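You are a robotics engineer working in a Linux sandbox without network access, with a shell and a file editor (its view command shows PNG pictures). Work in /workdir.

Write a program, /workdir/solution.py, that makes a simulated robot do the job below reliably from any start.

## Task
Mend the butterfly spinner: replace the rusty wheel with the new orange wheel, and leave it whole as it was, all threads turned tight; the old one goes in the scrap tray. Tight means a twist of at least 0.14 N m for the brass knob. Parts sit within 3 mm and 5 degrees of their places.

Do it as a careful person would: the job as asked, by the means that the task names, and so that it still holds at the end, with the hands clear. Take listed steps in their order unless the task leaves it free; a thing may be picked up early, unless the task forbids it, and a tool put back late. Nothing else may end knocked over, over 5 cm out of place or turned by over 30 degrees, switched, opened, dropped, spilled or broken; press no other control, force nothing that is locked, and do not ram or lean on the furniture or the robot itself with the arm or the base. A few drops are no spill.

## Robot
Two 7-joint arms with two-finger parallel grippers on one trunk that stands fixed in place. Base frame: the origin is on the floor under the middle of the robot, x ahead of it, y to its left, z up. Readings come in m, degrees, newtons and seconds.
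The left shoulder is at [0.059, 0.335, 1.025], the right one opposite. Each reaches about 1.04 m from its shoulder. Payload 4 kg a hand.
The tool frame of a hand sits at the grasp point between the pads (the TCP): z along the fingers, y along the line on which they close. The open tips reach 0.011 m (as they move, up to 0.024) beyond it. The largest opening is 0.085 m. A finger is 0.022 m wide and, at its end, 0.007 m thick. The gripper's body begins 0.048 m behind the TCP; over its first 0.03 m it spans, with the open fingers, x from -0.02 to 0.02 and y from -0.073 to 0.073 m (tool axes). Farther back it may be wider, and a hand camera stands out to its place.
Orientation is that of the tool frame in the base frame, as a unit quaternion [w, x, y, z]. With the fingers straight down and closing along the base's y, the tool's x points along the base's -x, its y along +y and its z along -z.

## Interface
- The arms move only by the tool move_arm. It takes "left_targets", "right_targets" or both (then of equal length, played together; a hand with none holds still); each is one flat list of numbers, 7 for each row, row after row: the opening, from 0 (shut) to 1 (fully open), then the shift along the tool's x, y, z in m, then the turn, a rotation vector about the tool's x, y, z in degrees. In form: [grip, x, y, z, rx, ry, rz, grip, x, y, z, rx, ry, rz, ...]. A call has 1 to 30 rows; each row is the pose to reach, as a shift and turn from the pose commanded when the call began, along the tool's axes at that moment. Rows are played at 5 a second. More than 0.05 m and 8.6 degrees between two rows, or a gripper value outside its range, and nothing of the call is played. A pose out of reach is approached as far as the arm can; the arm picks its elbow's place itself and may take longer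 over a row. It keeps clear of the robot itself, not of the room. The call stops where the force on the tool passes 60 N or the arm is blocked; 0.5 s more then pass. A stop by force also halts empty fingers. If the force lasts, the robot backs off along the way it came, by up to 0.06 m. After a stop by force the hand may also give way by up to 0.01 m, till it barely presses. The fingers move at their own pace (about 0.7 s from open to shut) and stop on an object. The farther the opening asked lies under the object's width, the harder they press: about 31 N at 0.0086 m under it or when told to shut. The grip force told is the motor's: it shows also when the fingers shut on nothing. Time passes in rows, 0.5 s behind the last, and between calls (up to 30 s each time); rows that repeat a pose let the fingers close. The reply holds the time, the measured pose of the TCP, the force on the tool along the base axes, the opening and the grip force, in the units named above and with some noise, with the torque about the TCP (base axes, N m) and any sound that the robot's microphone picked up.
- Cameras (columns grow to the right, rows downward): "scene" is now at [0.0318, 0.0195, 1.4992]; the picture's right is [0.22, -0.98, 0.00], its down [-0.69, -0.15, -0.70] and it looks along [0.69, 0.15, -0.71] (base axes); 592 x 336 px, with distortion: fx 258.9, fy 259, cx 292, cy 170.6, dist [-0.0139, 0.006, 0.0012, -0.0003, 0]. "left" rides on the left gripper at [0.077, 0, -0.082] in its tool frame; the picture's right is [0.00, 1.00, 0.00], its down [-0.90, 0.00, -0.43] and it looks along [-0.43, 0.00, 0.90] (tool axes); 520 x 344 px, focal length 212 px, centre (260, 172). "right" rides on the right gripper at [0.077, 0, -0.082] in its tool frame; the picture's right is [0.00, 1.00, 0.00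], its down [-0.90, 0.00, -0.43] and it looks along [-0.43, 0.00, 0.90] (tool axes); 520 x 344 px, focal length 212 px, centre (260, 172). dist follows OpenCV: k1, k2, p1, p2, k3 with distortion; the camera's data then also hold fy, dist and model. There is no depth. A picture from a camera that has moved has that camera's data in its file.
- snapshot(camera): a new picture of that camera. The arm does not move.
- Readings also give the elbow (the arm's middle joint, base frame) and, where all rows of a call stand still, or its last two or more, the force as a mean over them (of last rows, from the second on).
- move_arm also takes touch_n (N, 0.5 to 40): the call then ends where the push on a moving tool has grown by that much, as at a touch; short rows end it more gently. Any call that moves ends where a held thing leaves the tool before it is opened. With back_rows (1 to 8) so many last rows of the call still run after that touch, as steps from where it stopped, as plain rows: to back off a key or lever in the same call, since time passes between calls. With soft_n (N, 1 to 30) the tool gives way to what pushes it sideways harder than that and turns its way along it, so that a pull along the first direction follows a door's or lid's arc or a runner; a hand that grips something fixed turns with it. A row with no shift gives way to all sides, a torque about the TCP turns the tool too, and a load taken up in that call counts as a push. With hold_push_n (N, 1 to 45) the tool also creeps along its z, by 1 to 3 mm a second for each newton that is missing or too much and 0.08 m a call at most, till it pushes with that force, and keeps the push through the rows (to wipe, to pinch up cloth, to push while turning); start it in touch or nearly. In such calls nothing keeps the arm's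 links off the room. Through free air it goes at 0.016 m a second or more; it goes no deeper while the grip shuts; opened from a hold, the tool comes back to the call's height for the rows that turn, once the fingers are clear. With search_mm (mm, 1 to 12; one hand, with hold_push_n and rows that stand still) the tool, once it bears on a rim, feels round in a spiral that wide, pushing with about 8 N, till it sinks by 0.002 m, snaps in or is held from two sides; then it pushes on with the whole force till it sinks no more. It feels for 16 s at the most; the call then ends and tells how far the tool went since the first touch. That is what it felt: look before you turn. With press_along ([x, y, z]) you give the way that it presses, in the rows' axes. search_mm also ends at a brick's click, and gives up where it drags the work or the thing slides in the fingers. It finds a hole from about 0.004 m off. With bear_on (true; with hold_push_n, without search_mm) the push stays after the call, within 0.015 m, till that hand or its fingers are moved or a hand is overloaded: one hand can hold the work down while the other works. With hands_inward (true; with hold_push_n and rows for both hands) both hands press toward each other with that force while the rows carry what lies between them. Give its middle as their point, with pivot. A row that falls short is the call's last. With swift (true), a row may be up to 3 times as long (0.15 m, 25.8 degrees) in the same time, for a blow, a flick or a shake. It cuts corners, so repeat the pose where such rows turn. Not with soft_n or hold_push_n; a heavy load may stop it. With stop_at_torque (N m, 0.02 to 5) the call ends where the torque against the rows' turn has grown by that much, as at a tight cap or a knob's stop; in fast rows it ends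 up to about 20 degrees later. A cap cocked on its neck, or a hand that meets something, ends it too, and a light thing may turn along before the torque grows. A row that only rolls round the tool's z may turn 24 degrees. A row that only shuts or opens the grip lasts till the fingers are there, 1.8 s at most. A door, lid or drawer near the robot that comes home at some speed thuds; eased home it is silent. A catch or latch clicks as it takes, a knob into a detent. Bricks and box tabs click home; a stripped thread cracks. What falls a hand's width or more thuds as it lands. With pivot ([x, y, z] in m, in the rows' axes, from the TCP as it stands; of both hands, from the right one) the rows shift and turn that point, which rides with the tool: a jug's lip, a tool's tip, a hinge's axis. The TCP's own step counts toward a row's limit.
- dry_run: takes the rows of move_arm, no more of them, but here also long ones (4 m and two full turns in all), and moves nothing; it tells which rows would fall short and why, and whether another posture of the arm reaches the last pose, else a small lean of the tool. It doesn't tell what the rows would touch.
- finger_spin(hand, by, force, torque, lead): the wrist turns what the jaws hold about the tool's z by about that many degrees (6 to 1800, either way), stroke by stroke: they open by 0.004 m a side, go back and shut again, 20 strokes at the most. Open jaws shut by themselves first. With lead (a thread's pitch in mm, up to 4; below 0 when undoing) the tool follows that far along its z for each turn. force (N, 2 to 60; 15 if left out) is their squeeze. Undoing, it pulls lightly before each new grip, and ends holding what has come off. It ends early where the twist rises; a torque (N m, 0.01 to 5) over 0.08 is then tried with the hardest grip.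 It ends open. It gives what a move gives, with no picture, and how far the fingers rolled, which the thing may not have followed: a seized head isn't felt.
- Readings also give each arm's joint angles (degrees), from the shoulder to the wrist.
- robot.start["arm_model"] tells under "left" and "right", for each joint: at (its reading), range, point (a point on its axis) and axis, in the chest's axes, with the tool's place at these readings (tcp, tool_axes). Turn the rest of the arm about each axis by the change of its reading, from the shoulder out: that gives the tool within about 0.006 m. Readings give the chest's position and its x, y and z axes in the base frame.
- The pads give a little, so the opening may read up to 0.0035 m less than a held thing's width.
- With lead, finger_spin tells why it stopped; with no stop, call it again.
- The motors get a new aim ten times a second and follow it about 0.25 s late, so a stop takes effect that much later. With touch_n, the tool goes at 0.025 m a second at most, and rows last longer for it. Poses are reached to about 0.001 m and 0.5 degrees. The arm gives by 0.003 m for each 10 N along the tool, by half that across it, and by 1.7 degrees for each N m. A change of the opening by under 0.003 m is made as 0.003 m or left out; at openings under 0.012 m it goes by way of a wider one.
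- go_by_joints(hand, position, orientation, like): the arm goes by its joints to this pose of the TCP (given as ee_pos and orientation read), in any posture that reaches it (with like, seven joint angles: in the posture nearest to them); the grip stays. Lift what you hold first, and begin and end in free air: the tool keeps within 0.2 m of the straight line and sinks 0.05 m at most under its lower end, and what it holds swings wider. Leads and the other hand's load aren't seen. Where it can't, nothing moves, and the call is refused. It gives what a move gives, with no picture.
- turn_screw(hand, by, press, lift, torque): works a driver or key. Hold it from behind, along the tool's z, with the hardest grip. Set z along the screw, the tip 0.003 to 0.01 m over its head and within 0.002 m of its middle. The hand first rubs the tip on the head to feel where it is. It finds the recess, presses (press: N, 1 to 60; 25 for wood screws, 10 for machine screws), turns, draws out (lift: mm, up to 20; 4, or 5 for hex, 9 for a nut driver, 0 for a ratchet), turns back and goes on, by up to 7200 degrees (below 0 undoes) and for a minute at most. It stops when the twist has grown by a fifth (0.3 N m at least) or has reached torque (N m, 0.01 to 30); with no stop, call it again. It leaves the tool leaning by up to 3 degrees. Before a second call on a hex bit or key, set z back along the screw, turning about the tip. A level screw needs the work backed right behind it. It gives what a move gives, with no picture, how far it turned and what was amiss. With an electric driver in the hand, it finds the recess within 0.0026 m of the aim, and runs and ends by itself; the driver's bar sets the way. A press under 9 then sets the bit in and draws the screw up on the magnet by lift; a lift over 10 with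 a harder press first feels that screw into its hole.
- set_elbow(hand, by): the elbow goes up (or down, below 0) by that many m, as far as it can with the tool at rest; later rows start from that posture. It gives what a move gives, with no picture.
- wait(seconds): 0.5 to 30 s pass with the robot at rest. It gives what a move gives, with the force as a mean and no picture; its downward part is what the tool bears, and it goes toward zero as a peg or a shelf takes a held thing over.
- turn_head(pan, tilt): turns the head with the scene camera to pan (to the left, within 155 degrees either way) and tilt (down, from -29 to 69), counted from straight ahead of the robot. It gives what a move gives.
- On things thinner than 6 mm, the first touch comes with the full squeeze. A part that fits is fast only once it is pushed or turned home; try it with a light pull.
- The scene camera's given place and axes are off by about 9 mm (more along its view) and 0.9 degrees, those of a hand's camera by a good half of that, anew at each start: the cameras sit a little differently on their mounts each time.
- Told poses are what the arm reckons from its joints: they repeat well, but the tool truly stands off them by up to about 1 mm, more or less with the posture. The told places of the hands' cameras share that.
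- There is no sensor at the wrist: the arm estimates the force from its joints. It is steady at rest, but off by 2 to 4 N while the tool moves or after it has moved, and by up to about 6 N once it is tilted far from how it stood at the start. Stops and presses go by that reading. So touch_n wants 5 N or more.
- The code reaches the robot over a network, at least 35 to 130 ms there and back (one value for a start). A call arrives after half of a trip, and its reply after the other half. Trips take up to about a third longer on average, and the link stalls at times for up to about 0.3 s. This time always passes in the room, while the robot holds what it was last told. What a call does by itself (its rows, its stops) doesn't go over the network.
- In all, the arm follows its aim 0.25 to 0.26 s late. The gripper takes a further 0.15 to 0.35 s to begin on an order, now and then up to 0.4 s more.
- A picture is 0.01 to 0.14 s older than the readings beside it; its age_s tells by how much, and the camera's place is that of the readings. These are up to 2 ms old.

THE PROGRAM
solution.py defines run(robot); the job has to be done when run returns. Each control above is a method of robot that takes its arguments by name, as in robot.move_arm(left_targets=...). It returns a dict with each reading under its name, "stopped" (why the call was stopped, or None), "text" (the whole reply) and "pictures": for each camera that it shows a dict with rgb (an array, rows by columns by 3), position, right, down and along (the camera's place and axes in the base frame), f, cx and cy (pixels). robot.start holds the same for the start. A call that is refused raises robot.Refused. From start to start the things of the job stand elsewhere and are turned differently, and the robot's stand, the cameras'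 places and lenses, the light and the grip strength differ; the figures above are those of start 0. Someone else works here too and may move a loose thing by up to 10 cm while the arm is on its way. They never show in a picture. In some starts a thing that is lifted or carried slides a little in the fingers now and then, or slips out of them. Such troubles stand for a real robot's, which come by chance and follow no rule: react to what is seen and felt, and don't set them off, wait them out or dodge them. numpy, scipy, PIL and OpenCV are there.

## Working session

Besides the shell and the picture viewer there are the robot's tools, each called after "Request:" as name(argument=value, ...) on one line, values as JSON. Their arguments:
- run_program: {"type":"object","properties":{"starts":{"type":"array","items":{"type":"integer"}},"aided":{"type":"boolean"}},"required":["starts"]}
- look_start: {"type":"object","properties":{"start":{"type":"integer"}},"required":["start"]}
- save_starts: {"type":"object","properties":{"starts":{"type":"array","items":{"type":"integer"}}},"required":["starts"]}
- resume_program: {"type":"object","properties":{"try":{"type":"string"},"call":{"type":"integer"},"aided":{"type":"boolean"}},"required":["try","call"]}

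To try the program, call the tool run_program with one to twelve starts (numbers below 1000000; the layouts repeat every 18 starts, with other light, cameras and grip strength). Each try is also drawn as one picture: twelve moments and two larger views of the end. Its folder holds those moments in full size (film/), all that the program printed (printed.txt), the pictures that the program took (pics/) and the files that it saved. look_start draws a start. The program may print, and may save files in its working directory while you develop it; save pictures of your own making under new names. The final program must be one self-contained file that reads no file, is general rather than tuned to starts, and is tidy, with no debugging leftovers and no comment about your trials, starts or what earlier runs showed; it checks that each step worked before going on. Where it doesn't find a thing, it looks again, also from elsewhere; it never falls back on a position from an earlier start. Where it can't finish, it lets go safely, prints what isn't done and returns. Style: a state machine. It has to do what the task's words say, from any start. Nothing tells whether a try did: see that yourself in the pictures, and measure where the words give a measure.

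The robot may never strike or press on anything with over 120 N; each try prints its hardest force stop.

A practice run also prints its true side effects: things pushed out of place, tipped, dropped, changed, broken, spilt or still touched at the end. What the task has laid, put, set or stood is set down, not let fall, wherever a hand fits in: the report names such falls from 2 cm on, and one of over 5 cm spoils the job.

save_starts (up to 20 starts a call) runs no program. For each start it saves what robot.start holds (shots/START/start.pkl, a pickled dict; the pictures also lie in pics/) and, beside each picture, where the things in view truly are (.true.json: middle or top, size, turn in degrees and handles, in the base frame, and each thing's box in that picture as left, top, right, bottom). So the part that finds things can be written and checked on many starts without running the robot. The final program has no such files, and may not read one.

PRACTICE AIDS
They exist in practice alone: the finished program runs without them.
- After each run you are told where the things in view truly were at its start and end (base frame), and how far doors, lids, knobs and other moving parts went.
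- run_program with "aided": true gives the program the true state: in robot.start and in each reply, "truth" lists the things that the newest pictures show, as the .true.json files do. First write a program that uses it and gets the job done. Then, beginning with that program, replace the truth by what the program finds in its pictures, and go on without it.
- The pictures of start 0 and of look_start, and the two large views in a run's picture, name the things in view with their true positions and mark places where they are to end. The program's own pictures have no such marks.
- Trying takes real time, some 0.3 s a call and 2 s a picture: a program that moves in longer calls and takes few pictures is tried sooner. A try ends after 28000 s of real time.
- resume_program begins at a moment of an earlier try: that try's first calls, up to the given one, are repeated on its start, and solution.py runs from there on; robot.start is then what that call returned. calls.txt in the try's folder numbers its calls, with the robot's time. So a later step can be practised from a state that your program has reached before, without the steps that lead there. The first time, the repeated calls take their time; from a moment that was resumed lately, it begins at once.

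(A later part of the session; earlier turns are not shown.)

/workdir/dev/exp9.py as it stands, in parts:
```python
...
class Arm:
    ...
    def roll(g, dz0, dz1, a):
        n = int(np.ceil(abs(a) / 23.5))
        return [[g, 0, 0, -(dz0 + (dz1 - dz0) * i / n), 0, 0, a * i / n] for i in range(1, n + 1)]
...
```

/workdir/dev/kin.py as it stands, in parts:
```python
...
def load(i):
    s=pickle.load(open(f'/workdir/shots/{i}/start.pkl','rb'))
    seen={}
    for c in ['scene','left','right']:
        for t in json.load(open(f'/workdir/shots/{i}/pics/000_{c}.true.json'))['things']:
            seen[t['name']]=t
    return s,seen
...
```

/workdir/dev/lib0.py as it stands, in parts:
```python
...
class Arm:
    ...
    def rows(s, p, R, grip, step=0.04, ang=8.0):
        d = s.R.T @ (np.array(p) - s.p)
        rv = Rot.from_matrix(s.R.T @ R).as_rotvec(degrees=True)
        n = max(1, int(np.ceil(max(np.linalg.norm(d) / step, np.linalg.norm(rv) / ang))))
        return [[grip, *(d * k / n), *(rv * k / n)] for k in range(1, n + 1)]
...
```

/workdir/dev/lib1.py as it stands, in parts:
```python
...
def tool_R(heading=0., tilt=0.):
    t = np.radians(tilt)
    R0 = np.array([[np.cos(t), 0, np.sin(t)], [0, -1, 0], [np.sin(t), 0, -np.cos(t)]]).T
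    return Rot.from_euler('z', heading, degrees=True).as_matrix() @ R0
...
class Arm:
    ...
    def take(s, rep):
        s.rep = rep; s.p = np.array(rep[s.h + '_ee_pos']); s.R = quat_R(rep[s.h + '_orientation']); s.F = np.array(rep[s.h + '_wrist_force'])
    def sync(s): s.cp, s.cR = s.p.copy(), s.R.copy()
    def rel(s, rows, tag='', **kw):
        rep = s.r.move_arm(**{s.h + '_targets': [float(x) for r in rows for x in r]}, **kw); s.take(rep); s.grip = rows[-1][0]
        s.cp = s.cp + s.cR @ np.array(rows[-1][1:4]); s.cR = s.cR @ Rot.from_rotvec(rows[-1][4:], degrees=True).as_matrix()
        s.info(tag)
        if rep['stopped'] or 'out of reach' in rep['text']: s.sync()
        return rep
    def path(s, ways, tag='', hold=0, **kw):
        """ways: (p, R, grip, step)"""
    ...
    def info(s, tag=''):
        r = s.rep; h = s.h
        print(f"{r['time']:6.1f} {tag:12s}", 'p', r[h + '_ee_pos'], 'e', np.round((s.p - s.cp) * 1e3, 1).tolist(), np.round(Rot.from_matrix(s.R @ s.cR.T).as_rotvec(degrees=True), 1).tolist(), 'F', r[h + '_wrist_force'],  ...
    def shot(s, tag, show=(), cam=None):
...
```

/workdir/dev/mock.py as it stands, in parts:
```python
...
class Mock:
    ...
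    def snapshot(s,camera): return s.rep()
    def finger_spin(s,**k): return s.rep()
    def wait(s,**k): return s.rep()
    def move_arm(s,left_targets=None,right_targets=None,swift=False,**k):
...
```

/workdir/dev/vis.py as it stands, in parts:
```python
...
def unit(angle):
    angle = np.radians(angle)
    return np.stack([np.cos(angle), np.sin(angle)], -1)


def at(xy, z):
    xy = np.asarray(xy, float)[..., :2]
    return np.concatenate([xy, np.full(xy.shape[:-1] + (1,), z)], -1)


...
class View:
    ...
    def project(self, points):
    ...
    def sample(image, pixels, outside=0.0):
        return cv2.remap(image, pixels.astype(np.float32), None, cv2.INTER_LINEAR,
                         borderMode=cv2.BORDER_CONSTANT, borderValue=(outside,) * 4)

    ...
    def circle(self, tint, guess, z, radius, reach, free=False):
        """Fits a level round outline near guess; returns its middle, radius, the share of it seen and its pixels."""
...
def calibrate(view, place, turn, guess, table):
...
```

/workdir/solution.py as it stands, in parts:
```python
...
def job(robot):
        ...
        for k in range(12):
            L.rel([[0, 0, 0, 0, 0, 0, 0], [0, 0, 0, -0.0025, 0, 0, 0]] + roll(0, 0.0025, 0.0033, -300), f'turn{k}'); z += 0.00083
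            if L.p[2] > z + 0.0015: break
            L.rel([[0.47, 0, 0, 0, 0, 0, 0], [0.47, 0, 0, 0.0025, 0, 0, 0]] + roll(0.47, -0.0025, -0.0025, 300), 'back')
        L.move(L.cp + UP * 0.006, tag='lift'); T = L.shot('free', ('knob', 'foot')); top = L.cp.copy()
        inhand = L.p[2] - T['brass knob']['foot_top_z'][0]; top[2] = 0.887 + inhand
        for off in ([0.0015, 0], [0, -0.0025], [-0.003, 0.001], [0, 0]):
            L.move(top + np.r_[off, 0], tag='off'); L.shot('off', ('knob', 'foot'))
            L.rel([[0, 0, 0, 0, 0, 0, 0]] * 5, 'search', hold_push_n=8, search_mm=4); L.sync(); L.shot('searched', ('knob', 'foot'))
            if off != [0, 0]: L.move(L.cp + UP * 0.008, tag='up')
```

View /workdir/tmp/a.png

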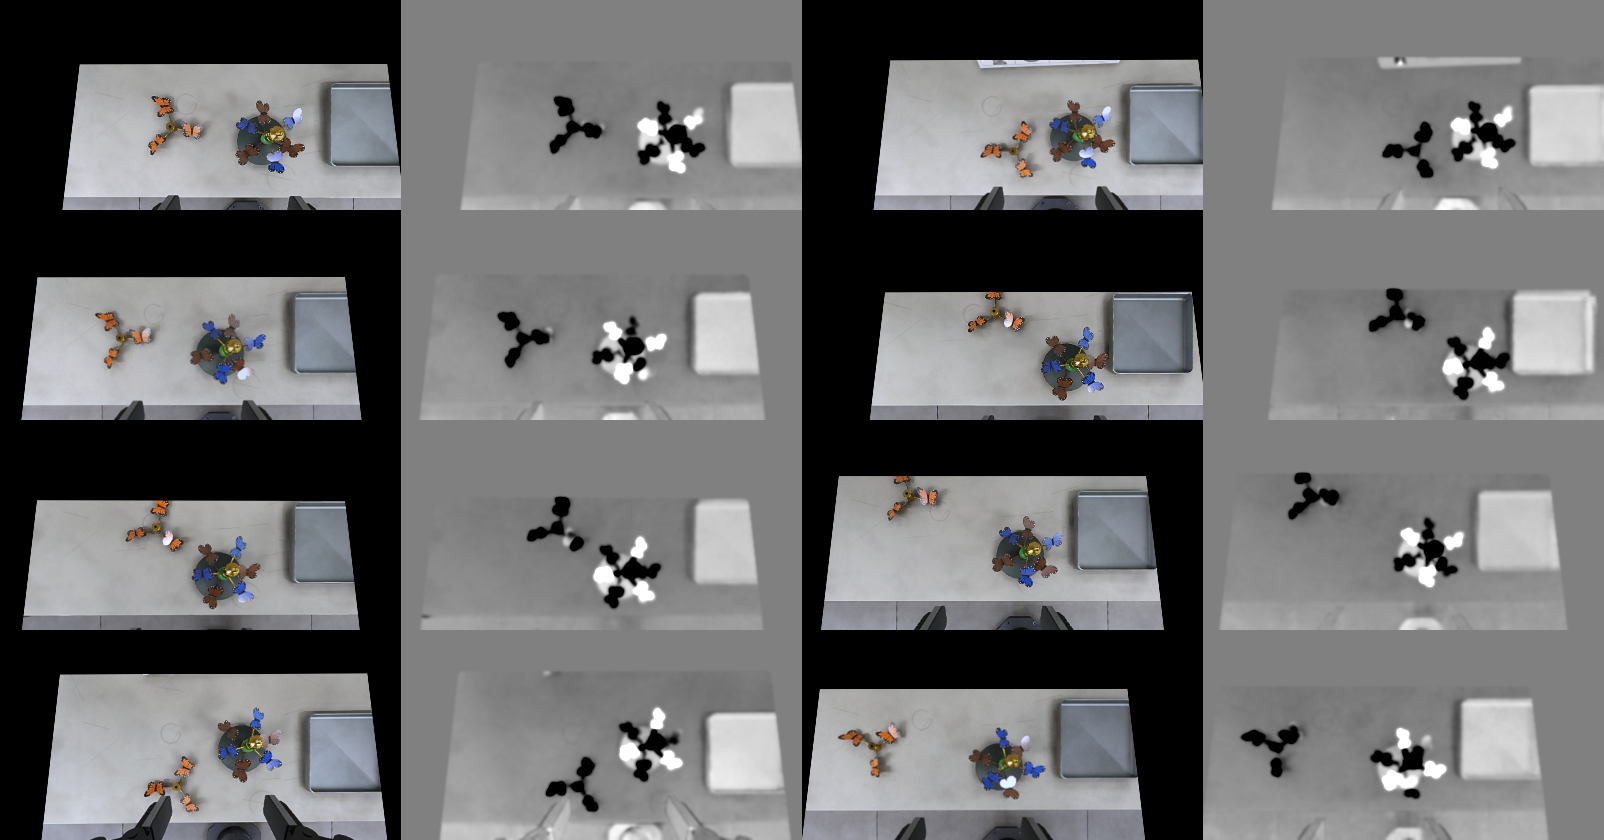

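```bash
cd /workdir; cat > dev/t_r.py <<'E'
import sys; sys.path.insert(0,'/workdir/dev')
import pickle,numpy as np,glob,kin
from vis import *
from lib1 import tool_R,tip_len
s,T=kin.load(0); K=kin.Kin(s,'left')
print(np.round(K.pt+K.chest,3),K.range.tolist(),np.round(K.tcp+K.chest,3))
p,R,P,A=K.fk(np.array([25, 68, 38, 15, -36, 100, 6.])); print(np.round(P,3),p)
print([ (i,T['new orange wheel']['centre'][:2],T['cast iron spinner foot']['centre'][:2],T.get('scrap tray',T.get('spinner scrap top',{})).get('centre',T.get('spinner scrap top',{}).get('top'))) for i in range(18) for T in [kin.load(i)[1]]])
X=pickle.load(open('tmp/X9.pkl','rb'))
spec={'red':('red','red bead',0.007,0.011),'green':('green','green bead',0.01,0.015),'blue':('brass','blue wheel',0.024,0.012),'knob':('brass','brass knob',0.013,0.0132)}
for r in ['006_start0','009_start43','009_start47','009_start50']:
    v=pickle.load(open(f'runs/{r}/views.pkl','rb'))
    for d in v:
        n,_,ph=d['tag'].partition('_')
        if n in spec and (ph in ('above','lift','parked','again','hover','short','off0.001','off0.0016','off0.0022','over') and (n!='knob' or ph=='again')):
            tint,name,dz,rad=spec[n]; t=d['truth'].get(name)
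            if not t: continue
            c=np.array(t['centre'][:2]); z=t['centre'][2]-{'red':.007,'green':.01,'blue':.014,'knob':.017}[n]
            if n=='blue': a=np.radians(t['yaw']); c=c-np.array([[np.cos(a),-np.sin(a)],[np.sin(a),np.cos(a)]])@[0.0149,-0.0014]
            V=View(d['pic'],X[r]); a,rr,q,_=V.circle(tint,c+0.002,z+dz,rad,0.008,True); b,_,q2,_=V.circle(tint,c+0.002,z+dz,rad,0.008)
            print(r[4:],f"{d['tag']:15s}",np.round((a-c)*1e3,1),round(rr*1e3,2),round(q,2),'|',np.round((b-a)*1e3,1),round(q2,2),'tool',np.round((a-d['p'][:2])*1e3,2))
E
python3 dev/t_r.py
```

```text
[[0.06  0.33  0.896]
 [0.059 0.335 1.025]
 [0.09  0.349 1.232]
 [0.12  0.35  1.441]
 [0.307 0.262 1.468]
 [0.404 0.22  1.481]
 [0.404 0.22  1.314]] [[-175.0, 175.0], [-126.0, 126.0], [-175.0, 175.0], [2.0, 145.0], [-175.0, 175.0], [-117.0, 117.0], [-175.0, 175.0]] [0.403 0.22  1.172]
[[0.06  0.33  0.896]
 [0.062 0.335 1.025]
 [0.242 0.258 1.104]
 [0.418 0.171 1.179]
 [0.615 0.11  1.211]
 [0.715 0.082 1.229]
 [0.714 0.08  1.062]] [0.71389647 0.0785113  0.91990506]
[(0, [0.693, 0.443], [0.715, 0.194], None), (1, [0.741, 0.471], [0.705, 0.117], None), (2, [0.709, 0.28], [0.655, 0.022], None), (3, [0.785, 0.304], [0.671, 0.069], None), (4, [0.629, 0.188], [0.665, -0.006], None), (5, [0.719, 0.288], [0.674, 0.078], None), (6, [0.676, 0.445], [0.643, 0.146], [0.698, -0.18, 0.752]), (7, [0.757, 0.238], [0.602, 0.015], [0.698, -0.23, 0.752]), (8, [0.685, 0.434], [0.603, 0.138], None), (9, [0.743, 0.343], [0.604, 0.149], None), (10, [0.726, 0.296], [0.633, 0.065], None), (11, [0.847, 0.491], [0.678, 0.149], None), (12, [0.606, 0.286], [0.714, 0.079], None), (13, [0.752, 0.543], [0.675, 0.139], [0.698, -0.13, 0.752]), (14, [0.734, 0.563], [0.67, 0.21], None), (15, [0.766, 0.494], [0.693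, 0.132], None), (16, [0.812, 0.396], [0.686, 0.196], None), (17, [0.64, 0.46], [0.604, 0.033], None)]
start0 red_above       [-0.5 -0.6] 10.82 0.92 | [ 0.1 -0.1] 0.88 tool [ 5.46 -1.32]
start0 red_lift        [-0.5 -1.9] 11.04 0.51 | [0. 0.] 0.49 tool [ 6.19 -1.73]
start0 red_over        [-0.4 -0.4] 11.08 0.53 | [-0. -0.] 0.5 tool [6.52 0.37]
start0 red_parked      [ 0.3 -0.9] 10.77 0.91 | [ 0.3 -0. ] 0.79 tool [ 7.6  -0.12]
start0 blue_above      [ 1.1 -1. ] 12.15 0.7 | [0.1 0.1] 0.61 tool [ 6.59 -0.52]
start0 blue_lift       [ 0.2 -1. ] 11.94 0.42 | [-0.  -0.1] 0.41 tool [ 7.64 -0.63]
start0 blue_over       [ 0.3 -0.5] 11.37 0.64 | [-0.2  0.7] 0.3 tool [5.64 2.07]
start0 blue_parked     [ 1.  -0.9] 11.26 0.76 | [0.8 0.3] 0.42 tool [6.08 1.75]
start0 green_above     [-0.6 -1.8] 15.35 0.98 | [-0.3  0.1] 0.86 tool [ 5.07 -1.44]
start0 green_lift      [-0.5 -1.4] 15.1 0.68 | [ 0. -0.] 0.7 tool [ 5.18 -0.71]
start0 green_over      [ 0.1 -1.1] 15.17 0.53 | [-0.   0.2] 0.58 tool [ 5.69 -0.52]
start0 green_parked    [-0.2 -1.8] 15.04 1.0 | [-0.  0.] 1.0 tool [17.17 -4.66]
start43 red_above       [-0.1  0.9] 10.84 1.0 | [ 0.  -0.1] 0.99 tool [ 6.68 -1.44]
start43 red_lift        [0.  0.4] 10.84 0.61 | [ 0.1 -0.1] 0.5 tool [ 6.21 -2.27]
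start43 red_short       [-0.2  0.4] 11.18 0.5 | [-0.1  0. ] 0.51 tool [ 6.64 -2.65]
start43 red_off0.001    [-0.1  0. ] 10.9 0.54 | [ 0.1 -0.1] 0.49 tool [ 5.92 -2.28]
start43 red_off0.0016   [0.1 0.4] 11.03 0.54 | [-0.  0.] 0.54 tool [ 6.12 -2.16]
start43 red_off0.0022   [0.3 0.1] 11.09 0.58 | [0.  0.1] 0.64 tool [ 6.57 -2.07]
start43 red_over        [ 0.1 -0.1] 11.05 0.37 | [ 0.  -0.1] 0.38 tool [6.8  1.62]
start43 red_parked      [-0.4  0.5] 10.82 1.0 | [0.2 0. ] 0.96 tool [7.25 1.34]
start43 blue_above      [0.7 0.3] 12.22 0.7 | [ 0.2 -0. ] 0.66 tool [ 5.66 -4.39]
start43 blue_lift       [1.1 1.5] 11.86 0.43 | [-0.1 -0.5] 0.38 tool [ 6.72 -0.79]
start43 blue_short      [-0.1 -0.2] 12.2 0.39 | [0.2 0.3] 0.34 tool [ 6.34 -2.69]
start43 blue_off0.001   [-0.2 -0.4] 12.25 0.31 | [0.2 0.4] 0.32 tool [ 6.18 -2.56]
start43 blue_off0.0016  [-0.4 -0. ] 12.27 0.3 | [0.3 0.3] 0.38 tool [ 6.1  -2.87]
start43 blue_off0.0022  [-0.   0.2] 11.93 0.41 | [-0.1 -0.1] 0.4 tool [ 6.18 -2.03]
start43 red_again       [-0.5  0.8] 10.81 0.97 | [ 0.2 -0. ] 0.81 tool [4.05 4.1 ]
start43 red_hover       [0.2 0.2] 10.97 0.53 | [ 0. -0.] 0.51 tool [ 4.85 -2.11]
start43 knob_again      [-0.2  0.9] 13.34 0.96 | [-0.1  0.1] 0.92 tool [6.88 1.3 ]
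start47 red_above       [ 0.6 -0. ] 10.62 0.98 | [0.3 0.3] 0.63 tool [ 7.49 -0.95]
start47 red_lift        [-0.   0.5] 10.74 0.58 | [0.1 0.5] 0.49 tool [ 6.87 -1.04]
start47 red_short       [-4.5 -1.1] 10.95 0.23 | [ 0.1 -0. ] 0.23 tool [ 1.4  -2.14]
start47 red_off0.001    [0.  0.4] 10.78 0.5 | [0.2 0.4] 0.47 tool [ 6.74 -0.99]
start47 red_off0.0016   [0.7 0.2] 10.95 0.47 | [0.  0.1] 0.49 tool [ 7.19 -0.8 ]
start47 red_off0.0022   [0.7 0.3] 10.99 0.57 | [-0.  0.] 0.57 tool [ 7.4  -0.66]
start47 red_over        [ 0.3 -0.9] 11.19 0.41 | [ 0.2 -0.4] 0.56 tool [7.18 0.84]
start47 red_parked      [ 0.9 -0.6] 10.66 1.0 | [0.4 0. ] 0.71 tool [7.15 0.69]
start47 blue_above      [ 1.7 -0.1] 12.09 0.8 | [-0.1  0. ] 0.79 tool [ 9.98 -2.17]
start47 blue_lift       [ 1.4 -0.4] 12.03 0.49 | [ 0. -0.] 0.49 tool [10.88 -2.07]
start47 blue_short      [ 1.  -0.3] 11.7 0.43 | [ 0.3 -0.1] 0.38 tool [10.24 -1.49]
start47 blue_off0.001   [ 1.1 -0.8] 12.0 0.49 | [ 0. -0.] 0.49 tool [10.63 -1.73]
start47 blue_off0.0016  [ 0.9 -0.4] 12.04 0.5 | [-0.  0.] 0.51 tool [10.6  -1.83]
start47 blue_off0.0022  [ 1.8 -0.3] 12.11 0.43 | [ 0. -0.] 0.46 tool [11.22 -1.82]
start47 red_again       [ 0.9 -0.4] 10.74 1.0 | [0.3 0.1] 0.78 tool [7.17 1.01]
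start47 red_hover       [ 0.6 -0.1] 10.88 0.53 | [0.  0.3] 0.52 tool [ 7.78 -0.85]
start47 knob_again      [ 0.2 -0.5] 13.29 1.0 | [-0.  0.] 1.0 tool [7.17 1.21]
start50 red_above       [ 0.4 -0.9] 10.79 1.0 | [ 0.1 -0.2] 0.96 tool [ 7.98 -0.82]
start50 red_lift        [ 1.4 -0.7] 11.03 0.64 | [-0.  0.] 0.64 tool [ 8.95 -0.73]
start50 red_short       [ 0.8 -1.2] 11.08 0.44 | [0.1 0.1] 0.46 tool [ 9.11 -0.66]
start50 red_off0.001    [ 0.9 -0.7] 11.17 0.52 | [-0.   0.2] 0.57 tool [ 8.56 -1.07]
start50 red_off0.0016   [ 0.9 -0.9] 11.24 0.58 | [-0.   0.2] 0.62 tool [ 8.91 -1.12]
start50 red_over        [ 1.2 -0.8] 11.13 0.48 | [ 0.1 -0.1] 0.51 tool [8.75 0.76]
start50 red_parked      [ 0.8 -0.3] 10.93 1.0 | [ 0.1 -0. ] 1.0 tool [9.39 0.32]
start50 blue_above      [ 0.6 -0.4] 12.2 0.86 | [0.2 0.1] 0.84 tool [ 7.16 -2.19]
start50 blue_lift       [1.4 0.3] 12.02 0.43 | [-0. -0.] 0.44 tool [ 8.98 -0.61]
start50 blue_short      [1.  0.4] 11.77 0.47 | [0.2 0.2] 0.46 tool [8.84 0.68]
start50 blue_off0.001   [0.8 0.2] 12.16 0.46 | [-0.1  0.3] 0.46 tool [ 8.53 -0.33]
start50 blue_off0.0016  [ 1.7 -0. ] 12.11 0.46 | [-0.   0.2] 0.46 tool [ 8.52 -0.46]
start50 red_again       [0.8 0.1] 10.95 1.0 | [ 0. -0.] 0.94 tool [ 9.94 -0.34]
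start50 red_hover       [ 1.1 -1.2] 10.99 0.58 | [ 0. -0.] 0.57 tool [ 7.95 -1.02]
start50 knob_again      [ 0.7 -0.2] 13.38 0.91 | [-0.1  0. ] 0.79 tool [8.84 1.19]
```

```bash
cd /workdir; cat > dev/t_yaw.py <<'E'
import sys; sys.path.insert(0,'/workdir/dev')
import pickle,numpy as np,glob
from vis import *
X=pickle.load(open('tmp/X.pkl','rb'))
ims=[]
def polar(V,c,z):
    r=np.arange(0.008,0.1,0.0005); a=np.arange(0,360,0.5)
    P=c+r[:,None,None]*unit(a)[None]
    return V.sample(V.rgb,V.project(at(P,z)))
def hub(t,off):
    a=np.radians(t['yaw']); return np.array(t['centre'][:2])-np.array([[np.cos(a),-np.sin(a)],[np.sin(a),np.cos(a)]])@off
for r in sorted(glob.glob('runs/010_*'))[:2]:
    v=pickle.load(open(f'{r}/views.pkl','rb')); d=[d for d in v if d['tag']=='axis'][0]
    c=np.array(d['truth']['cast iron spinner foot']['centre'][:2])
    V=View(d['pic']); x,*_=calibrate(V,d['p'],d['R'],c,0.74)
    for n,z in (('blue wheel',0.846),('rusty wheel',0.802)):
        ims.append(np.roll(polar(V,x[6:8],z),-int(2*d['truth'][n]['yaw'])+120,1))
for r in sorted(glob.glob('runs/007_*'))[2:6]:
    v=pickle.load(open(f'{r}/views.pkl','rb')); d=[d for d in v if d['tag']=='w_high'][0]; t=d['truth']['new orange wheel']
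    V=View(d['pic'],X[r]); c=hub(t,[0.0165,-0.002]); c2,rr,q,_=V.circle('brass',c,0.764,0.0118,0.01,True); print(np.round((c2-c)*1e3,1),rr,q,V.position-at(c,0.74))
    ims.append(np.roll(polar(V,c2,0.75),-int(2*t['yaw'])+120,1))
ims=[np.clip(i[::-1,:,::-1]*170,0,255).astype(np.uint8) for i in ims]
for i in ims: i[-6:,[120,360,600]]=(0,0,255)
cv2.imwrite('tmp/a.png',np.vstack([np.hstack(ims[k:k+2]) for k in range(0,8,2)]))
E
python3 dev/t_yaw.py
```

```text
[-0.4  0.2] 0.011017350304387165 1.0 [ 0.00162816 -0.0007784   0.31998341]
[-5.9 -1. ] 0.01112736456175745 0.8555555555555555 [-0.00462973  0.00439153  0.31575329]
[0.7 1.2] 0.011277404396182652 0.7444444444444445 [0.00444029 0.00048194 0.32242893]
[-2.6  0.4] 0.011351822208796462 0.8555555555555555 [0.00289344 0.00254344 0.32711246]
```

View /workdir/tmp/a.png

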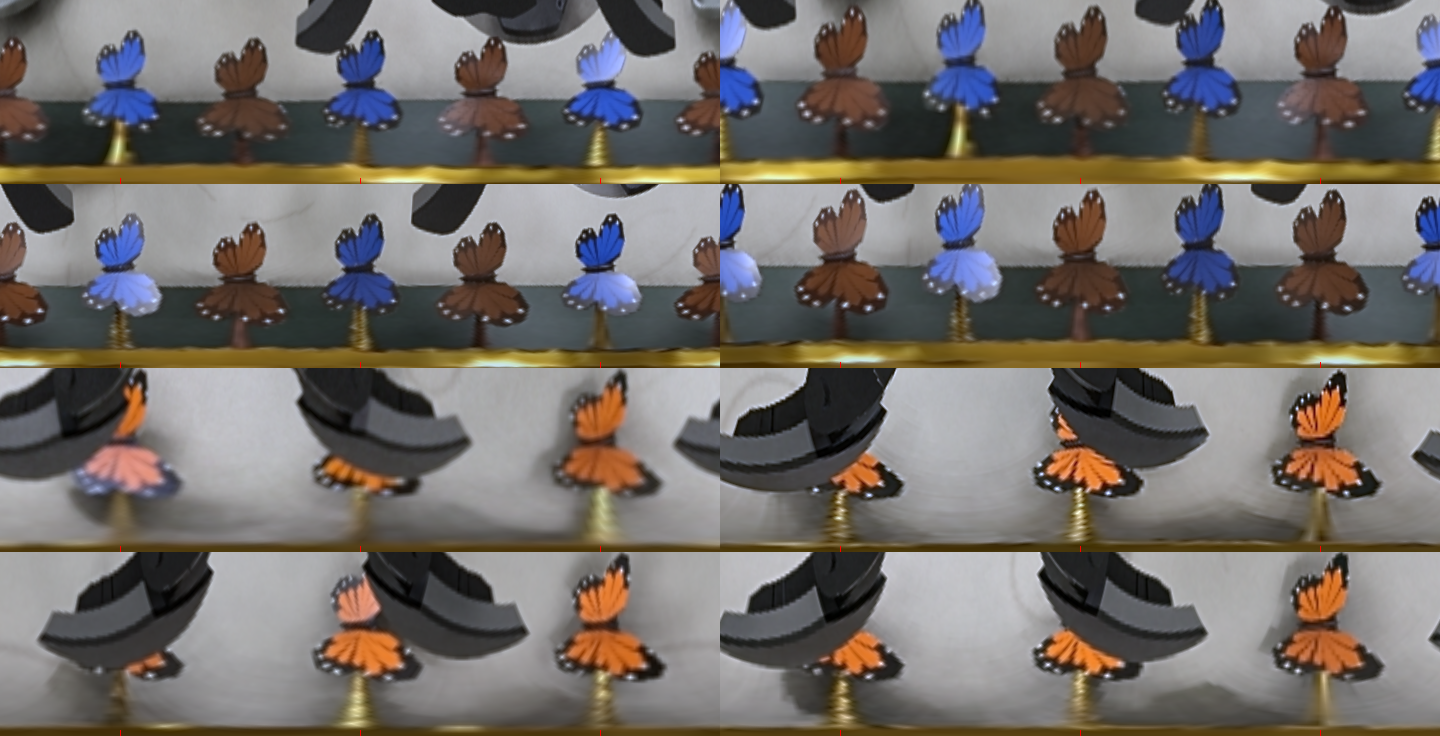

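```bash
cd /workdir; cat > dev/t_num.py <<'E'
import sys; sys.path.insert(0,'/workdir/dev')
import pickle,numpy as np,glob
from vis import *
def col(V,P):
    P=np.array(P)+np.random.RandomState(0).uniform(-1,1,(1,200,3))*[0.03,0.03,0]
    c=np.median(V.sample(V.rgb,V.project(P))[0],0); m=c.mean()+1e-6
    return f'{m:.2f} {(c[2]-c[0])/m:+.2f} {(c[0]+c[2]-2*c[1])/m:+.2f}'
for r in sorted(glob.glob('runs/007_*')):
    v=pickle.load(open(f'{r}/views.pkl','rb')); S=pickle.load(open(f'{r}/start.pkl','rb')); d=v[0]; T={}
    for e in v: T.update(e['truth'])
    t=T['scrap tray']['centre']; c=T['cast iron spinner foot']['centre']
    V=View(d['pic']); W=View(S['start']['pictures']['scene']); w=View(v[1]['pic'])
    l=T.get('leaflet',{'centre':[1,0.1,0.87]})['centre']
    print(r[-2:],np.round(V.white),'tray',col(V,[t[0],t[1]+0.05,0.744]),'floor',col(V,[0.46,c[1]+0.35,0.74]),'leaf',col(w,[l[0]-0.1,l[1],0.78]),'| scene',np.round(W.white),'tray',col(W,[t[0],t[1]-0.04,0.744]),'table',col(W,[0.85,0.62,0.74]))
E
python3 dev/t_num.py; grep -h -i "reach" runs/00[2-7]*/printed.txt | cut -c1-400 | head -3; head -5 runs/010_start61/calls.txt | cut -c1-200; ls runs/010_start61/pics | head -4
```

```text
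20 [199. 195. 167.] tray 0.89 +0.14 -0.00 floor 0.87 +0.07 +0.06 leaf 1.29 +0.10 +0.07 | scene [201. 194. 173.] tray 0.52 +0.01 -0.07 table 0.78 -0.09 -0.05
22 [196. 181. 150.] tray 0.93 +0.15 +0.02 floor 0.92 +0.07 +0.06 leaf 1.25 +0.09 +0.07 | scene [210. 204. 181.] tray 0.53 +0.01 -0.07 table 0.83 -0.10 -0.06
24 [207. 191. 157.] tray 0.84 +0.15 +0.01 floor 0.87 +0.05 +0.05 leaf 1.31 +0.12 +0.07 | scene [207. 201. 180.] tray 0.54 -0.01 -0.06 table 0.80 -0.12 -0.05
25 [184. 169. 134.] tray 0.77 +0.15 +0.01 floor 0.76 +0.04 +0.04 leaf 1.33 +0.14 +0.08 | scene [179. 173. 148.] tray 0.53 -0.04 -0.08 table 0.78 -0.13 -0.05
27 [174. 163. 146.] tray 0.79 +0.13 -0.00 floor 0.73 +0.06 +0.05 leaf 1.32 +0.10 +0.06 | scene [193. 189. 176.] tray 0.50 +0.00 -0.06 table 0.80 -0.09 -0.04
29 [176. 177. 155.] tray 0.81 +0.12 +0.00 floor 0.87 +0.06 +0.05 leaf 1.33 +0.09 +0.06 | scene [217. 210. 192.] tray 0.55 -0.00 -0.07 table 0.85 -0.08 -0.04
30 [183. 165. 128.] tray 0.96 +0.17 +0.03 floor 0.19 +0.09 +0.02 leaf 1.28 +0.13 +0.07 | scene [188. 176. 151.] tray 0.52 -0.04 -0.08 table 0.77 -0.13 -0.05
32 [188. 174. 139.] tray 0.72 +0.15 +0.03 floor 0.86 +0.05 +0.06 leaf 1.23 +0.12 +0.08 | scene [179. 183. 178.] tray 0.53 -0.10 -0.13 table 0.88 -0.21 -0.11
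35 [158. 156. 130.] tray 0.76 +0.12 -0.00 floor 0.78 +0.05 +0.05 leaf 0.93 -0.03 -0.00 | scene [197. 192. 172.] tray 0.57 +0.02 -0.06 table 0.80 -0.07 -0.04
['left hand out of reach, approached as far as the arm can: row 1 (row 1: joint 7 at its end (1 is at the shoulder); short by 0.001 m and 22.0 degrees)', "left joints allow a turn about the tool's z of: [350.0, 0.0]"]
['left hand out of reach, approached as far as the arm can: row 1 (row 1: joint 7 at its end (1 is at the shoulder); short by 0.001 m and 22.0 degrees)', "left joints allow a turn about the tool's z of: [350.0, 0.0]"]
['left hand out of reach, approached as far as the arm can: row 1 (row 1: joint 7 at its end (1 is at the shoulder); short by 0.001 m and 22.0 degrees)', "left joints allow a turn about the tool's z of: [350.0, 0.0]"]
1 3.3 s move_arm
2 3.3 s snapshot
3 5.4 s move_arm
4 5.5 s snapshot
5 7.3 s move_arm
000_left.json
000_left.png
000_right.json
000_right.png
```

```bash
cd /workdir; cat > dev/main.py <<'E'
"""Mend the butterfly spinner with the left arm.

The knob is unscrewed, beads and wheels are lifted off the rod and parked on the table, the rusty wheel goes into
the tray, and the stack is built up again on the orange wheel. Beads and hubs are held with the hand leaning, so
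that the rod passes in front of the palm and the hand camera looks straight down the bore.
Lengths are in m, angles in degrees, and the heights of parts count from the table top.
"""
from dataclasses import dataclass
from enum import Enum, auto

import cv2
import numpy as np
from scipy.optimize import least_squares
from scipy.spatial.transform import Rotation


@dataclass(frozen=True)
class Part:
    name: str
    tint: str        # colour of its round body
    width: float     # opening of the fingers that hold it
    seat: float      # height of its underside on the rod
    hold: float      # height of the grip over its underside
    radius: float    # of its outline from above
    outline: float   # height of that outline over its underside
    wings: str = ''  # colour of its butterflies

    @property
    def span(self):
        return 0.095 if self.wings else 0.04


KNOB = Part('brass knob', 'brass', 0.0272, 0.135, 0.025, 0.0132, 0.013)
RED = Part('red bead', 'red', 0.0215, 0.120, 0.0025, 0.0109, 0.007)
BLUE = Part('blue wheel', 'brass', 0.0232, 0.096, 0.0105, 0.0117, 0.024, 'blue')
GREEN = Part('green bead', 'green', 0.0287, 0.076, 0.003, 0.0151, 0.010)
RUSTY = Part('rusty wheel', 'warm', 0.0232, 0.052, 0.0105, 0.0117, 0.024, 'warm')
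ORANGE = Part('orange wheel', 'brass', 0.0232, 0.052, 0.0105, 0.0117, 0.024, 'warm')
AS_FOUND = (RUSTY, GREEN, BLUE, RED, KNOB)
MENDED = (ORANGE, GREEN, BLUE, RED, KNOB)

# The spinner and the tray
TABLE_GUESS = 0.74
FOOT_RADIUS, FOOT_HEIGHT = 0.0695, 0.015
ROD_TIP, THREAD_START, PITCH = 0.144, 0.141, 0.001
WIRE_HEIGHT, WING_HEIGHT, WING_RADIUS = 0.009, 0.02, 0.06
TRAY_HALF, TRAY_FLOOR, TRAY_RIM = 0.115, 0.004, 0.025
TIGHT = 0.3

# The robot
SHOULDER = np.array([0.059, 0.335, 1.025])
WRIST_BACK, WRIST_REACH = 0.309, 0.712
FULL_OPENING = 0.085
CAMERA = np.array([0.077, 0.0, -0.082])
OPEN_CORNER, FINGER_THICKNESS = np.array([0.011, 0.0414, 0.008]), 0.008
RIGHT_HAND_ASIDE = np.array([0.40, -0.40, 1.15])

# The way of working
LEAN = 38
STROKE = 300
CARRY_HEIGHT, LOOK_HEIGHT, CLOSE_HEIGHT, SURVEY_HEIGHT = 0.156, 0.32, 0.175, 0.45
SURVEY_PLACES = ((0.55, 0.2), (0.55, 0.5), (0.55, -0.05))
MOST_SETBACKS, MOST_STEPS = 20, 150

UP = np.array([0.0, 0.0, 1.0])
CELL = 0.003
GRID = np.moveaxis(np.mgrid[0.3:1.15:CELL, -0.65:1.0:CELL], 0, -1)

# Each tint: a measure of colour that is zero on grey, and the share of the brightness from which it is certain
TINTS = {
    'red': (lambda r, g, b: np.minimum(r - g, r - 2 * g + b), 0.3),
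    'green': (lambda r, g, b: g - np.maximum(r, b), 0.2),
    'blue': (lambda r, g, b: b - np.maximum(r, g), 0.12),
    'brass': (lambda r, g, b: np.minimum(r, g) - b - np.abs(r - g), 0.1),
    'warm': (lambda r, g, b: r - g, 0.13),
    'wire': (lambda r, g, b: 0.2 + r - b, None),
    'dark': (lambda r, g, b: 2 - np.minimum(np.minimum(r, g), b), None),
}


class Setback(Exception):
    """A step did not work."""


# ---------------------------------------------------------------- geometry

def unit(angle):
    angle = np.radians(angle)
    return np.stack([np.cos(angle), np.sin(angle)], -1)


def at(xy, z):
    xy = np.asarray(xy, float)[..., :2]
    return np.concatenate([xy, np.full(xy.shape[:-1] + (1,), z)], -1)


def distance(a, b):
    return np.linalg.norm(np.subtract(a, b), axis=-1)


def wrap(angle, period=360):
    return (angle + period / 2) % period - period / 2


def tool_turn(heading, lean):
    """Fingers down and leaning toward the heading, with the camera on the far side."""
    return Rotation.from_euler('xyz', [180, -lean, heading], degrees=True)


def heading_of(turn):
    x, y, _ = turn.apply([0, 1, 0])
    return np.degrees(np.arctan2(x, -y))


def easy_heading(xy):
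    """A heading that suits the arm: away from its shoulder, with the wrist a little bent."""
    away = np.asarray(xy) - SHOULDER[:2]
    return np.degrees(np.arctan2(away[..., 1], away[..., 0])) + 10


def finger_length(width):
    """How far the tips reach beyond the TCP at an opening."""
    return np.sqrt(0.05715 ** 2 - (width / 2 - 0.0051) ** 2) - 0.0327


def hold_point(part):
    """The middle of a held part's underside, in the tool frame."""
    if part is KNOB:
        return np.array([0, 0, part.hold])
    low_corner = np.array([-0.011, 0, finger_length(part.width)])
    return low_corner + tool_turn(0, LEAN).inv().apply([0.001, 0, -part.hold])


def hold_pose(part, xy, z, heading):
    """The pose that holds a part upright with its underside at this place."""
    turn = tool_turn(heading, 0 if part is KNOB else LEAN)
    return at(xy, z) - turn.apply(hold_point(part)), turn


def look_pose(xy, z, heading, lean=LEAN):
    """The pose that puts the hand camera at this place."""
    turn = tool_turn(heading, lean)
    return at(xy, z) - turn.apply(CAMERA), turn


def reach_left(part, xy, z, heading):
    """How much farther the arm could stretch while it holds a part at this place."""
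    back = np.radians(0 if part is KNOB else LEAN)
    wrist = at(xy - WRIST_BACK * np.sin(back) * unit(heading), z + 0.03 + WRIST_BACK * np.cos(back))
    return WRIST_REACH - distance(wrist, SHOULDER)


def hand_gap(part, xy, heading, rod):
    """How far the rod is from the hand that holds a part at this place, seen from above."""
    way = unit(heading)
    along = np.clip(np.sum((rod - xy) * way, -1), *((-0.02, 0.07) if part is KNOB else (-0.12, 0)))
    return distance(xy + along[..., None] * way, rod)


# ---------------------------------------------------------------- seeing

def sample(image, pixels):
    return cv2.remap(image, pixels.astype(np.float32), None, cv2.INTER_LINEAR)


def blur(image, sigma):
    return cv2.GaussianBlur(image.astype(np.float32), (0, 0), sigma)


def steepest_falls(image, pixels, normals, reach):
    """Where the image falls most steeply along each normal, in pixels, and by how much."""
    offsets = np.arange(-reach - 0.75, reach + 0.8, 0.25)
    profile = sample(image, pixels[:, None] + offsets[:, None] * normals[:, None])
    fall = cv2.GaussianBlur(profile[:, :-6] - profile[:, 6:], (9, 1), 1.5)
    best = fall.argmax(1)
    inner = np.clip(best, 1, fall.shape[1] - 2)
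    a, b, c = (fall[np.arange(len(fall)), inner + k] for k in (-1, 0, 1))
    shift = offsets[inner + 3] + 0.25 * np.clip((c - a) / (2 * (2 * b - a - c) + 1e-9), -1, 1)
    return shift, np.where(best == inner, np.maximum(b, 0), 0)


@dataclass
class Circle:
    middle: np.ndarray
    radius: float
    seen: float          # share of the outline that was found
    pixels: np.ndarray


class View:
    """A picture and its camera. Colours are scaled so that the table is a neutral grey."""

    def __init__(self, picture, mount, table, white=None):
        self.picture, self.table = picture, table
        self.remount(mount)
        self.white = self.table_colour() if white is None else white
        self.rgb = picture['rgb'].astype(np.float32) / self.white

    def remount(self, mount):
        """Corrects the told camera by a shift and a turn in its own axes."""
        told = Rotation.from_matrix(np.array([self.picture[k] for k in ('right', 'down', 'along')]).T)
        self.position = self.picture['position'] + told.apply(mount[:3])
        self.axes = (told * Rotation.from_rotvec(mount[3:])).as_matrix()

    def project(self, points):
        lens = self.picture
        local = (points - self.position) @ self.axes
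        x, y = (np.clip(local[..., k] / np.maximum(local[..., 2], 1e-3), -3, 3) for k in (0, 1))
        k1, k2, p1, p2, k3 = lens.get('dist', np.zeros(5))
        rr = x * x + y * y
        gain = 1 + rr * (k1 + rr * (k2 + rr * k3))
        u = x * gain + 2 * p1 * x * y + p2 * (rr + 2 * x * x)
        v = y * gain + 2 * p2 * x * y + p1 * (rr + 2 * y * y)
        return np.stack([lens['cx'] - 0.5 + lens['f'] * u, lens['cy'] - 0.5 + lens.get('fy', lens['f']) * v], -1)

    def pixels(self, xy, height):
        return self.project(at(xy, self.table + height))

    def places(self, pixels, height):
        """Where the rays of these pixels meet a level plane."""
        lens = self.picture
        matrix = np.array([[lens['f'], 0, lens['cx'] - 0.5], [0, lens.get('fy', lens['f']), lens['cy'] - 0.5],
                           [0, 0, 1]])
        rays = at(cv2.undistortPoints(pixels.reshape(-1, 1, 2), matrix, lens.get('dist'))[:, 0], 1) @ self.axes.T
        return self.position[:2] + rays[:, :2] * (self.table + height - self.position[2]) / rays[:, 2:]

    def level(self, image, xy, height):
        """The image's values at places of a level plane."""
        return sample(image, self.pixels(xy, height))

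    def table_colour(self):
        """The commonest bright colour within the arm's reach."""
        near = GRID[(GRID[..., 0] > 0.5) & (distance(GRID, SHOULDER[:2]) < 0.85)][None, ::3]
        colours = self.level(blur(self.picture['rgb'], 2), near, 0)[0] + 1
        colours = colours[colours.sum(1) > 0.7 * np.percentile(colours.sum(1), 80)]
        chroma = np.log(colours[:, [0, 2]] / colours[:, [1]])
        counts, xs, ys = np.histogram2d(*chroma.T, bins=150, range=[[-0.75, 0.75]] * 2)
        i, j = np.unravel_index(blur(counts, 1.5).argmax(), counts.shape)
        return np.median(colours[np.abs(chroma - [xs[i], ys[j]] - 0.005).max(1) < 0.03], 0)

    def tint(self, name):
        return np.maximum(TINTS[name][0](*np.moveaxis(self.rgb, -1, 0)), 0)

    def mask(self, name):
        return np.clip(2 * self.tint(name) / (self.rgb.sum(-1) + 0.3) / TINTS[name][1] - 1, 0, 1)

    def shades(self, height):
        """Brightness, green over red and blue over green on the grid."""
        r, g, b = np.moveaxis(self.level(blur(self.rgb, 1.5), GRID, height), -1, 0)
        light = (r + g + b) / 3
        return light, (g - r) / (light + 1e-3), (b - g) / (light + 1e-3)

    def bare_table(self):
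        light, green, blue = self.shades(0)
        return (light > 0.35) & (np.abs(blur(green, 1.5)) < 0.03) & (np.abs(blur(blue, 1.5)) < 0.032)

    def circle(self, tint, guess, height, radius, reach, line=None, sized=False):
        """Fits a level round outline near guess; with line, its middle stays on that line through guess."""
        image = self.tint(tint)
        pixel = distance(at(guess, self.table + height), self.position) / self.picture['f']
        around = unit(np.arange(0, 360, 4))
        ways = np.eye(2) if line is None else np.array([line])
        steps = np.arange(-reach, reach + pixel / 2, pixel)
        middles = guess + np.stack(np.meshgrid(*[steps] * len(ways)), -1).reshape(-1, len(ways)) @ ways
        inside, outside = (self.level(image, middles[:, None] + (radius + side * pixel) * around, height)
                           for side in (-1.5, 1.5))
        middle = middles[np.sqrt(np.maximum(inside - outside, 0)).sum(1).argmax()]
        design = np.c_[around @ ways.T, np.full(len(around), 0.0 if sized else 1.0)]
        for span in (2.5, 2, 1.5):
            rim = self.pixels(middle + radius * around, height)
            outward = self.pixels(middle + (radius + pixel) * around, height) - rim
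            shift, strength = steepest_falls(image, rim, outward, span)
            weight = np.minimum(strength / (np.percentile(strength, 75) + 1e-6), 1) * (strength > 0.03)
            change = np.zeros(design.shape[1])
            for scale in (2, 1, 0.6, 0.6):
                w = (weight / (1 + ((shift - design @ change) / scale) ** 2)) ** 2
                change = np.linalg.solve(design.T @ (design * w[:, None]) + 0.01 * np.eye(len(change)),
                                         design.T @ (w * shift))
            middle, radius = middle + pixel * change[:-1] @ ways, radius + pixel * change[-1]
        good = (np.abs(shift - design @ change) < 0.7) & (weight > 0.25)
        return Circle(middle, radius, good.mean(), (rim + shift[:, None] * outward)[good])

    def foot(self, guess, reach=0.006):
        """The middle of the spinner's foot, or None."""
        found = self.circle('dark', guess, FOOT_HEIGHT, FOOT_RADIUS, reach, sized=True)
        inside = self.level(self.rgb, found.middle + 0.9 * FOOT_RADIUS * unit(np.arange(0, 360, 5))[None], FOOT_HEIGHT)
        return found.middle if found.seen > 0.2 and np.median(inside.min(-1)) < 0.6 else None

    def body(self, part, guess, bottom, reach, line=None):
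        """The middle of an upright part's round body, or None."""
        found = self.circle(part.tint, guess, bottom + part.outline, part.radius, reach, line)
        plain = found.seen > (0.6 if line is None else 0.25) and abs(found.radius / part.radius - 1) < 0.13
        return found.middle if plain else None

    def finger_corner(self, pose, side, reach):
        """The pixel of a fully open finger's front corner, and the share of its edges that was found."""
        def pixel(points):
            return self.project(pose[0] + pose[1].apply((OPEN_CORNER + points) * [1, side, 1]))

        edges = (([0, 0.0015, 0], [0, 0.0065, 0]), ([-0.002, 0, 0], [-0.018, 0, 0]),
                 ([0, FINGER_THICKNESS, -0.002], [0, FINGER_THICKNESS, -0.009]))
        points, normals = [], []
        for ends in edges:
            line = pixel(np.linspace(*ends, 10))
            normal = (line[-1] - line[0])[::-1] * [1, -1] / distance(line[-1], line[0])
            points.append(line)
            normals.append(np.tile(normal * np.sign(normal @ (line[0] - pixel([0, 0.002, -0.01]))), (10, 1)))
        points, normals = np.vstack(points), np.vstack(normals)
        image = self.tint('dark')
        shifts = np.mgrid[-reach:reach + 1, -reach:reach + 1].reshape(2, -1).T
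        inside, outside = (sample(image, shifts[:, None] + points + step * normals) for step in (-1.2, 1.2))
        shift = shifts[np.sqrt(np.maximum(inside - outside, 0)).sum(1).argmax()]
        offset, strength = steepest_falls(image, points + shift, normals, 2)
        found = strength > 0.05
        fit = least_squares(lambda d: (normals @ d - offset) * found, np.zeros(2), loss='cauchy', f_scale=0.3)
        return pixel(np.zeros(3)) + shift + fit.x, np.mean(found & (np.abs(fit.fun) < 0.7))

    def calibrate(self, pose, guess):
        """From over the whole spinner: the camera's mount, the rod's place and the table's height, or None."""
        knob_height = KNOB.seat + KNOB.outline
        corners = pose[0] + pose[1].apply(OPEN_CORNER * [[1, -1, 1], [1, 1, 1]])

        def misfit(x):
            self.remount(x[:6])
            self.table = x[8]
            knob_radii = distance(self.places(knob.pixels, knob_height), x[6:8])
            foot_radii = distance(self.places(foot.pixels, FOOT_HEIGHT), x[6:8])
            return np.r_[3 * (self.project(corners) - [pixel for pixel, _ in fingers]).ravel(),
                         (knob_radii - knob_radii.mean()) / 0.0008, (foot_radii - FOOT_RADIUS) / 0.0014, x[:6] / 0.03]

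        x = np.r_[np.zeros(6), guess, self.table]
        self.remount(x[:6])
        for reach in (25, 3):
            fingers = [self.finger_corner(pose, side, reach) for side in (-1, 1)]
            knob = self.circle(KNOB.tint, x[6:8], knob_height, KNOB.radius, reach * 0.001)
            foot = max((self.circle('dark', knob.middle, FOOT_HEIGHT, FOOT_RADIUS * size, 0.008)
                        for size in (0.96, 1, 1.04)), key=lambda circle: circle.seen)
            if knob.seen < 0.5 or foot.seen < 0.25 or min(seen for _, seen in fingers) < 0.5:
                return None
            x = least_squares(misfit, x, x_scale=1e-3).x
            misfit(x)
        return (x[:6], x[6:8], x[8]) if np.abs(x[:3]).max() < 0.025 and np.abs(x[3:6]).max() < 0.05 else None

    def find_wheel(self, part, bottom, allowed):
        """The rough middle of three butterflies, or None."""
        wings = blur(self.level(self.mask(part.wings), GRID, bottom + WING_HEIGHT), 0.012 / CELL)
        shifted = [np.roll(wings, -np.rint(WING_RADIUS * unit(angle) / CELL).astype(int), (0, 1))
                   for angle in range(0, 360, 10)]
        peaks = [np.sqrt(np.maximum(shifted[k] - shifted[(k + 6) % 36], 0)) for k in range(36)]
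        score = np.max([sum(peaks[k::12]) for k in range(12)], 0) * allowed
        return GRID.reshape(-1, 2)[score.argmax()] if score.max() > 1.5 else None

    def find_small(self, part, allowed):
        """The rough middle of a bead or the knob on the table, or None."""
        mask = self.level(self.mask(part.tint), GRID, part.outline)
        score = (blur(mask, 0.6 * part.radius / CELL) - blur(mask, 2.5 * part.radius / CELL)) * allowed
        return GRID.reshape(-1, 2)[score.argmax()] if score.max() > 0.25 else None

    def find_tray(self, allowed):
        """The middle of the square of cool grey, or None."""
        light, green, blue = self.shades(TRAY_RIM / 2)
        plain = (light > 0.4) & (np.abs(green - 0.04) < 0.1) & (np.abs(blue - 0.04) < 0.1)
        grey = (np.clip((green - 0.035) / 0.015, -1, 1) * plain).astype(np.float32)
        offsets = np.moveaxis(np.mgrid[-70:71, -70:71], 0, -1) * CELL
        score = np.zeros_like(grey)
        for yaw in range(0, 90, 6):
            size = np.maximum(np.abs(offsets @ unit(yaw)), np.abs(offsets @ unit(yaw + 90)))
            inside, band = size < TRAY_HALF, (size >= TRAY_HALF) & (size < TRAY_HALF + 0.025)
            score = np.maximum(score, cv2.filter2D(grey, -1, inside / inside.sum() - band / band.sum()) * allowed)
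        return GRID.reshape(-1, 2)[score.argmax()] if score.max() > 0.7 else None

    def wing_moment(self, part, middle, bottom):
        """How strongly a wheel's butterflies show round this middle, and the rough direction of one."""
        angles = np.arange(0, 360, 2)
        ring = middle + np.linspace(0.04, 0.08, 20)[:, None, None] * unit(angles)
        wings = self.level(self.mask(part.wings), ring, bottom + WING_HEIGHT)
        moment = np.mean(wings * np.exp(3j * np.radians(angles)))
        return abs(moment), np.angle(moment, deg=True) / 3

    def wheel_yaw(self, part, middle, bottom):
        """The direction of one of a wheel's three wires."""
        rough = self.wing_moment(part, middle, bottom)[1]
        turns = np.arange(-14, 14.1, 0.5)
        angles = (rough + np.array([0, 120, 240])[:, None] + turns).ravel()
        ring = middle + np.linspace(0.022, 0.034, 15)[:, None, None] * unit(angles)
        wires = self.level(self.tint('wire'), ring, bottom + WIRE_HEIGHT).reshape(-1, len(turns)).mean(0)
        wires = np.maximum(wires - 0.6 * np.median(wires) - 0.4 * wires.max(), 0)
        return rough + wires @ turns / (wires.sum() + 1e-9)

    def on_rod(self, part, rod):
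        """Whether a wheel is on the rod, or a bead or the knob is on top of it."""
        if part.wings:
            return self.wing_moment(part, rod, part.seat)[0] > 0.06
        ring = rod + part.radius * np.array([0.78, 0.88])[:, None, None] * unit(np.arange(0, 360, 10))
        return self.level(self.mask(part.tint), ring, part.seat + part.outline).mean() > 0.45


# ---------------------------------------------------------------- moving

def row(opening, shift=(0, 0, 0), turn=(0, 0, 0)):
    return [float(x) for x in (min(opening / FULL_OPENING, 1), *shift, *turn)]


class Arm:
    """One arm. Rows count from the commanded pose, which is tracked here as aim."""

    def __init__(self, robot, hand):
        self.robot, self.hand = robot, hand
        self.read(robot.start)
        self.opening = FULL_OPENING
        self.aim, self.doubt = self.pose, 0.0

    def read(self, reply):
        w, x, y, z = reply[self.hand + '_orientation']
        self.pose = np.array(reply[self.hand + '_ee_pos']), Rotation.from_quat([x, y, z, w])
        self.width = reply[self.hand + '_width']
        self.wrist_roll = reply[self.hand + '_joint angles'][6]
        self.stopped = reply.get('stopped')

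    def restart(self):
        """After a stop the commanded pose is the measured one."""
        self.aim, self.doubt = self.pose, 0.001 ** 2

    def play(self, rows, **options):
        reply = self.robot.move_arm(**{self.hand + '_targets': sum(rows, [])}, **options)
        self.read(reply)
        last = rows[-1]
        place, turn = self.aim
        self.opening = last[0] * FULL_OPENING
        self.aim = place + turn.apply(last[1:4]), turn * Rotation.from_rotvec(last[4:], degrees=True)
        self.doubt += (0.005 * np.linalg.norm(last[1:4])) ** 2
        if not self.stopped and 'out of reach' in reply['text'] and distance(self.pose[0], self.aim[0]) > 0.004:
            self.stopped = 'out of reach'
        if self.stopped or 'search_mm' in options:
            self.restart()

    def go(self, *poses, opening=None, stride=0.048, **options):
        """Goes through the poses along straight lines."""
        opening = self.opening if opening is None else opening
        path, (place, turn) = [], self.aim
        for next_place, next_turn in poses:
            swing = (turn.inv() * next_turn).as_rotvec(degrees=True)
            count = int(max(distance(place, next_place) / stride, np.linalg.norm(swing) / 8.3)) + 1
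            path += [(place + (next_place - place) * share, turn * Rotation.from_rotvec(swing * share, degrees=True))
                     for share in np.arange(1, count + 1) / count]
            place, turn = next_place, next_turn
        for first in range(0, len(path), 30):
            origin, back = self.aim[0], self.aim[1].inv()
            self.play([row(opening, back.apply(place - origin), (back * turn).as_rotvec(degrees=True))
                       for place, turn in path[first:first + 30]], **options)
            if self.stopped:
                return

    def settle(self):
        """In free air the measured pose tells about the commanded one."""
        gain = self.doubt / (self.doubt + 0.00035 ** 2)
        self.aim = self.aim[0] + gain * (self.pose[0] - self.aim[0]), self.aim[1]
        self.doubt *= 1 - gain

    def raised(self, rise):
        return self.aim[0] + rise * UP, self.aim[1]

    def set_fingers(self, opening):
        self.play([row(opening)])

    def roll(self, angle, advance=0.0, opening=None, **options):
        """Sets the fingers, then rolls about the tool's axis and advances along it."""
        opening = self.opening if opening is None else opening
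        count = int(max(abs(angle) / 23.5, abs(advance) / 0.0005)) + 1
        first = 0 if opening != self.opening else 1
        self.play([row(opening, (0, 0, advance * k / count), (0, 0, angle * k / count))
                   for k in range(first, count + 1)], **options)


# ---------------------------------------------------------------- the job

class State(Enum):
    SURVEY = auto()
    GAUGE = auto()
    INSPECT = auto()
    UNSCREW = auto()
    TAKE = auto()
    PARK = auto()
    SCRAP = auto()
    FETCH = auto()
    THREAD = auto()
    ALIGN = auto()
    SCREW = auto()
    TIGHTEN = auto()
    RECOVER = auto()
    DONE = auto()


class Mender:
    """The state machine: each state is the method of its name and returns the next state."""

    def __init__(self, robot):
        self.robot = robot
        self.arm = Arm(robot, 'left')
        self.view = self.white = None
        self.mount, self.table = np.zeros(6), TABLE_GUESS
        self.free = np.zeros(GRID.shape[:2], bool)
        self.rod = self.tray = None
        self.stack = list(AS_FOUND)     # what is on the rod, from below
        self.places = {}                # where the parts that are off the rod were last seen
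        self.held = self.wanted = self.slipped = None
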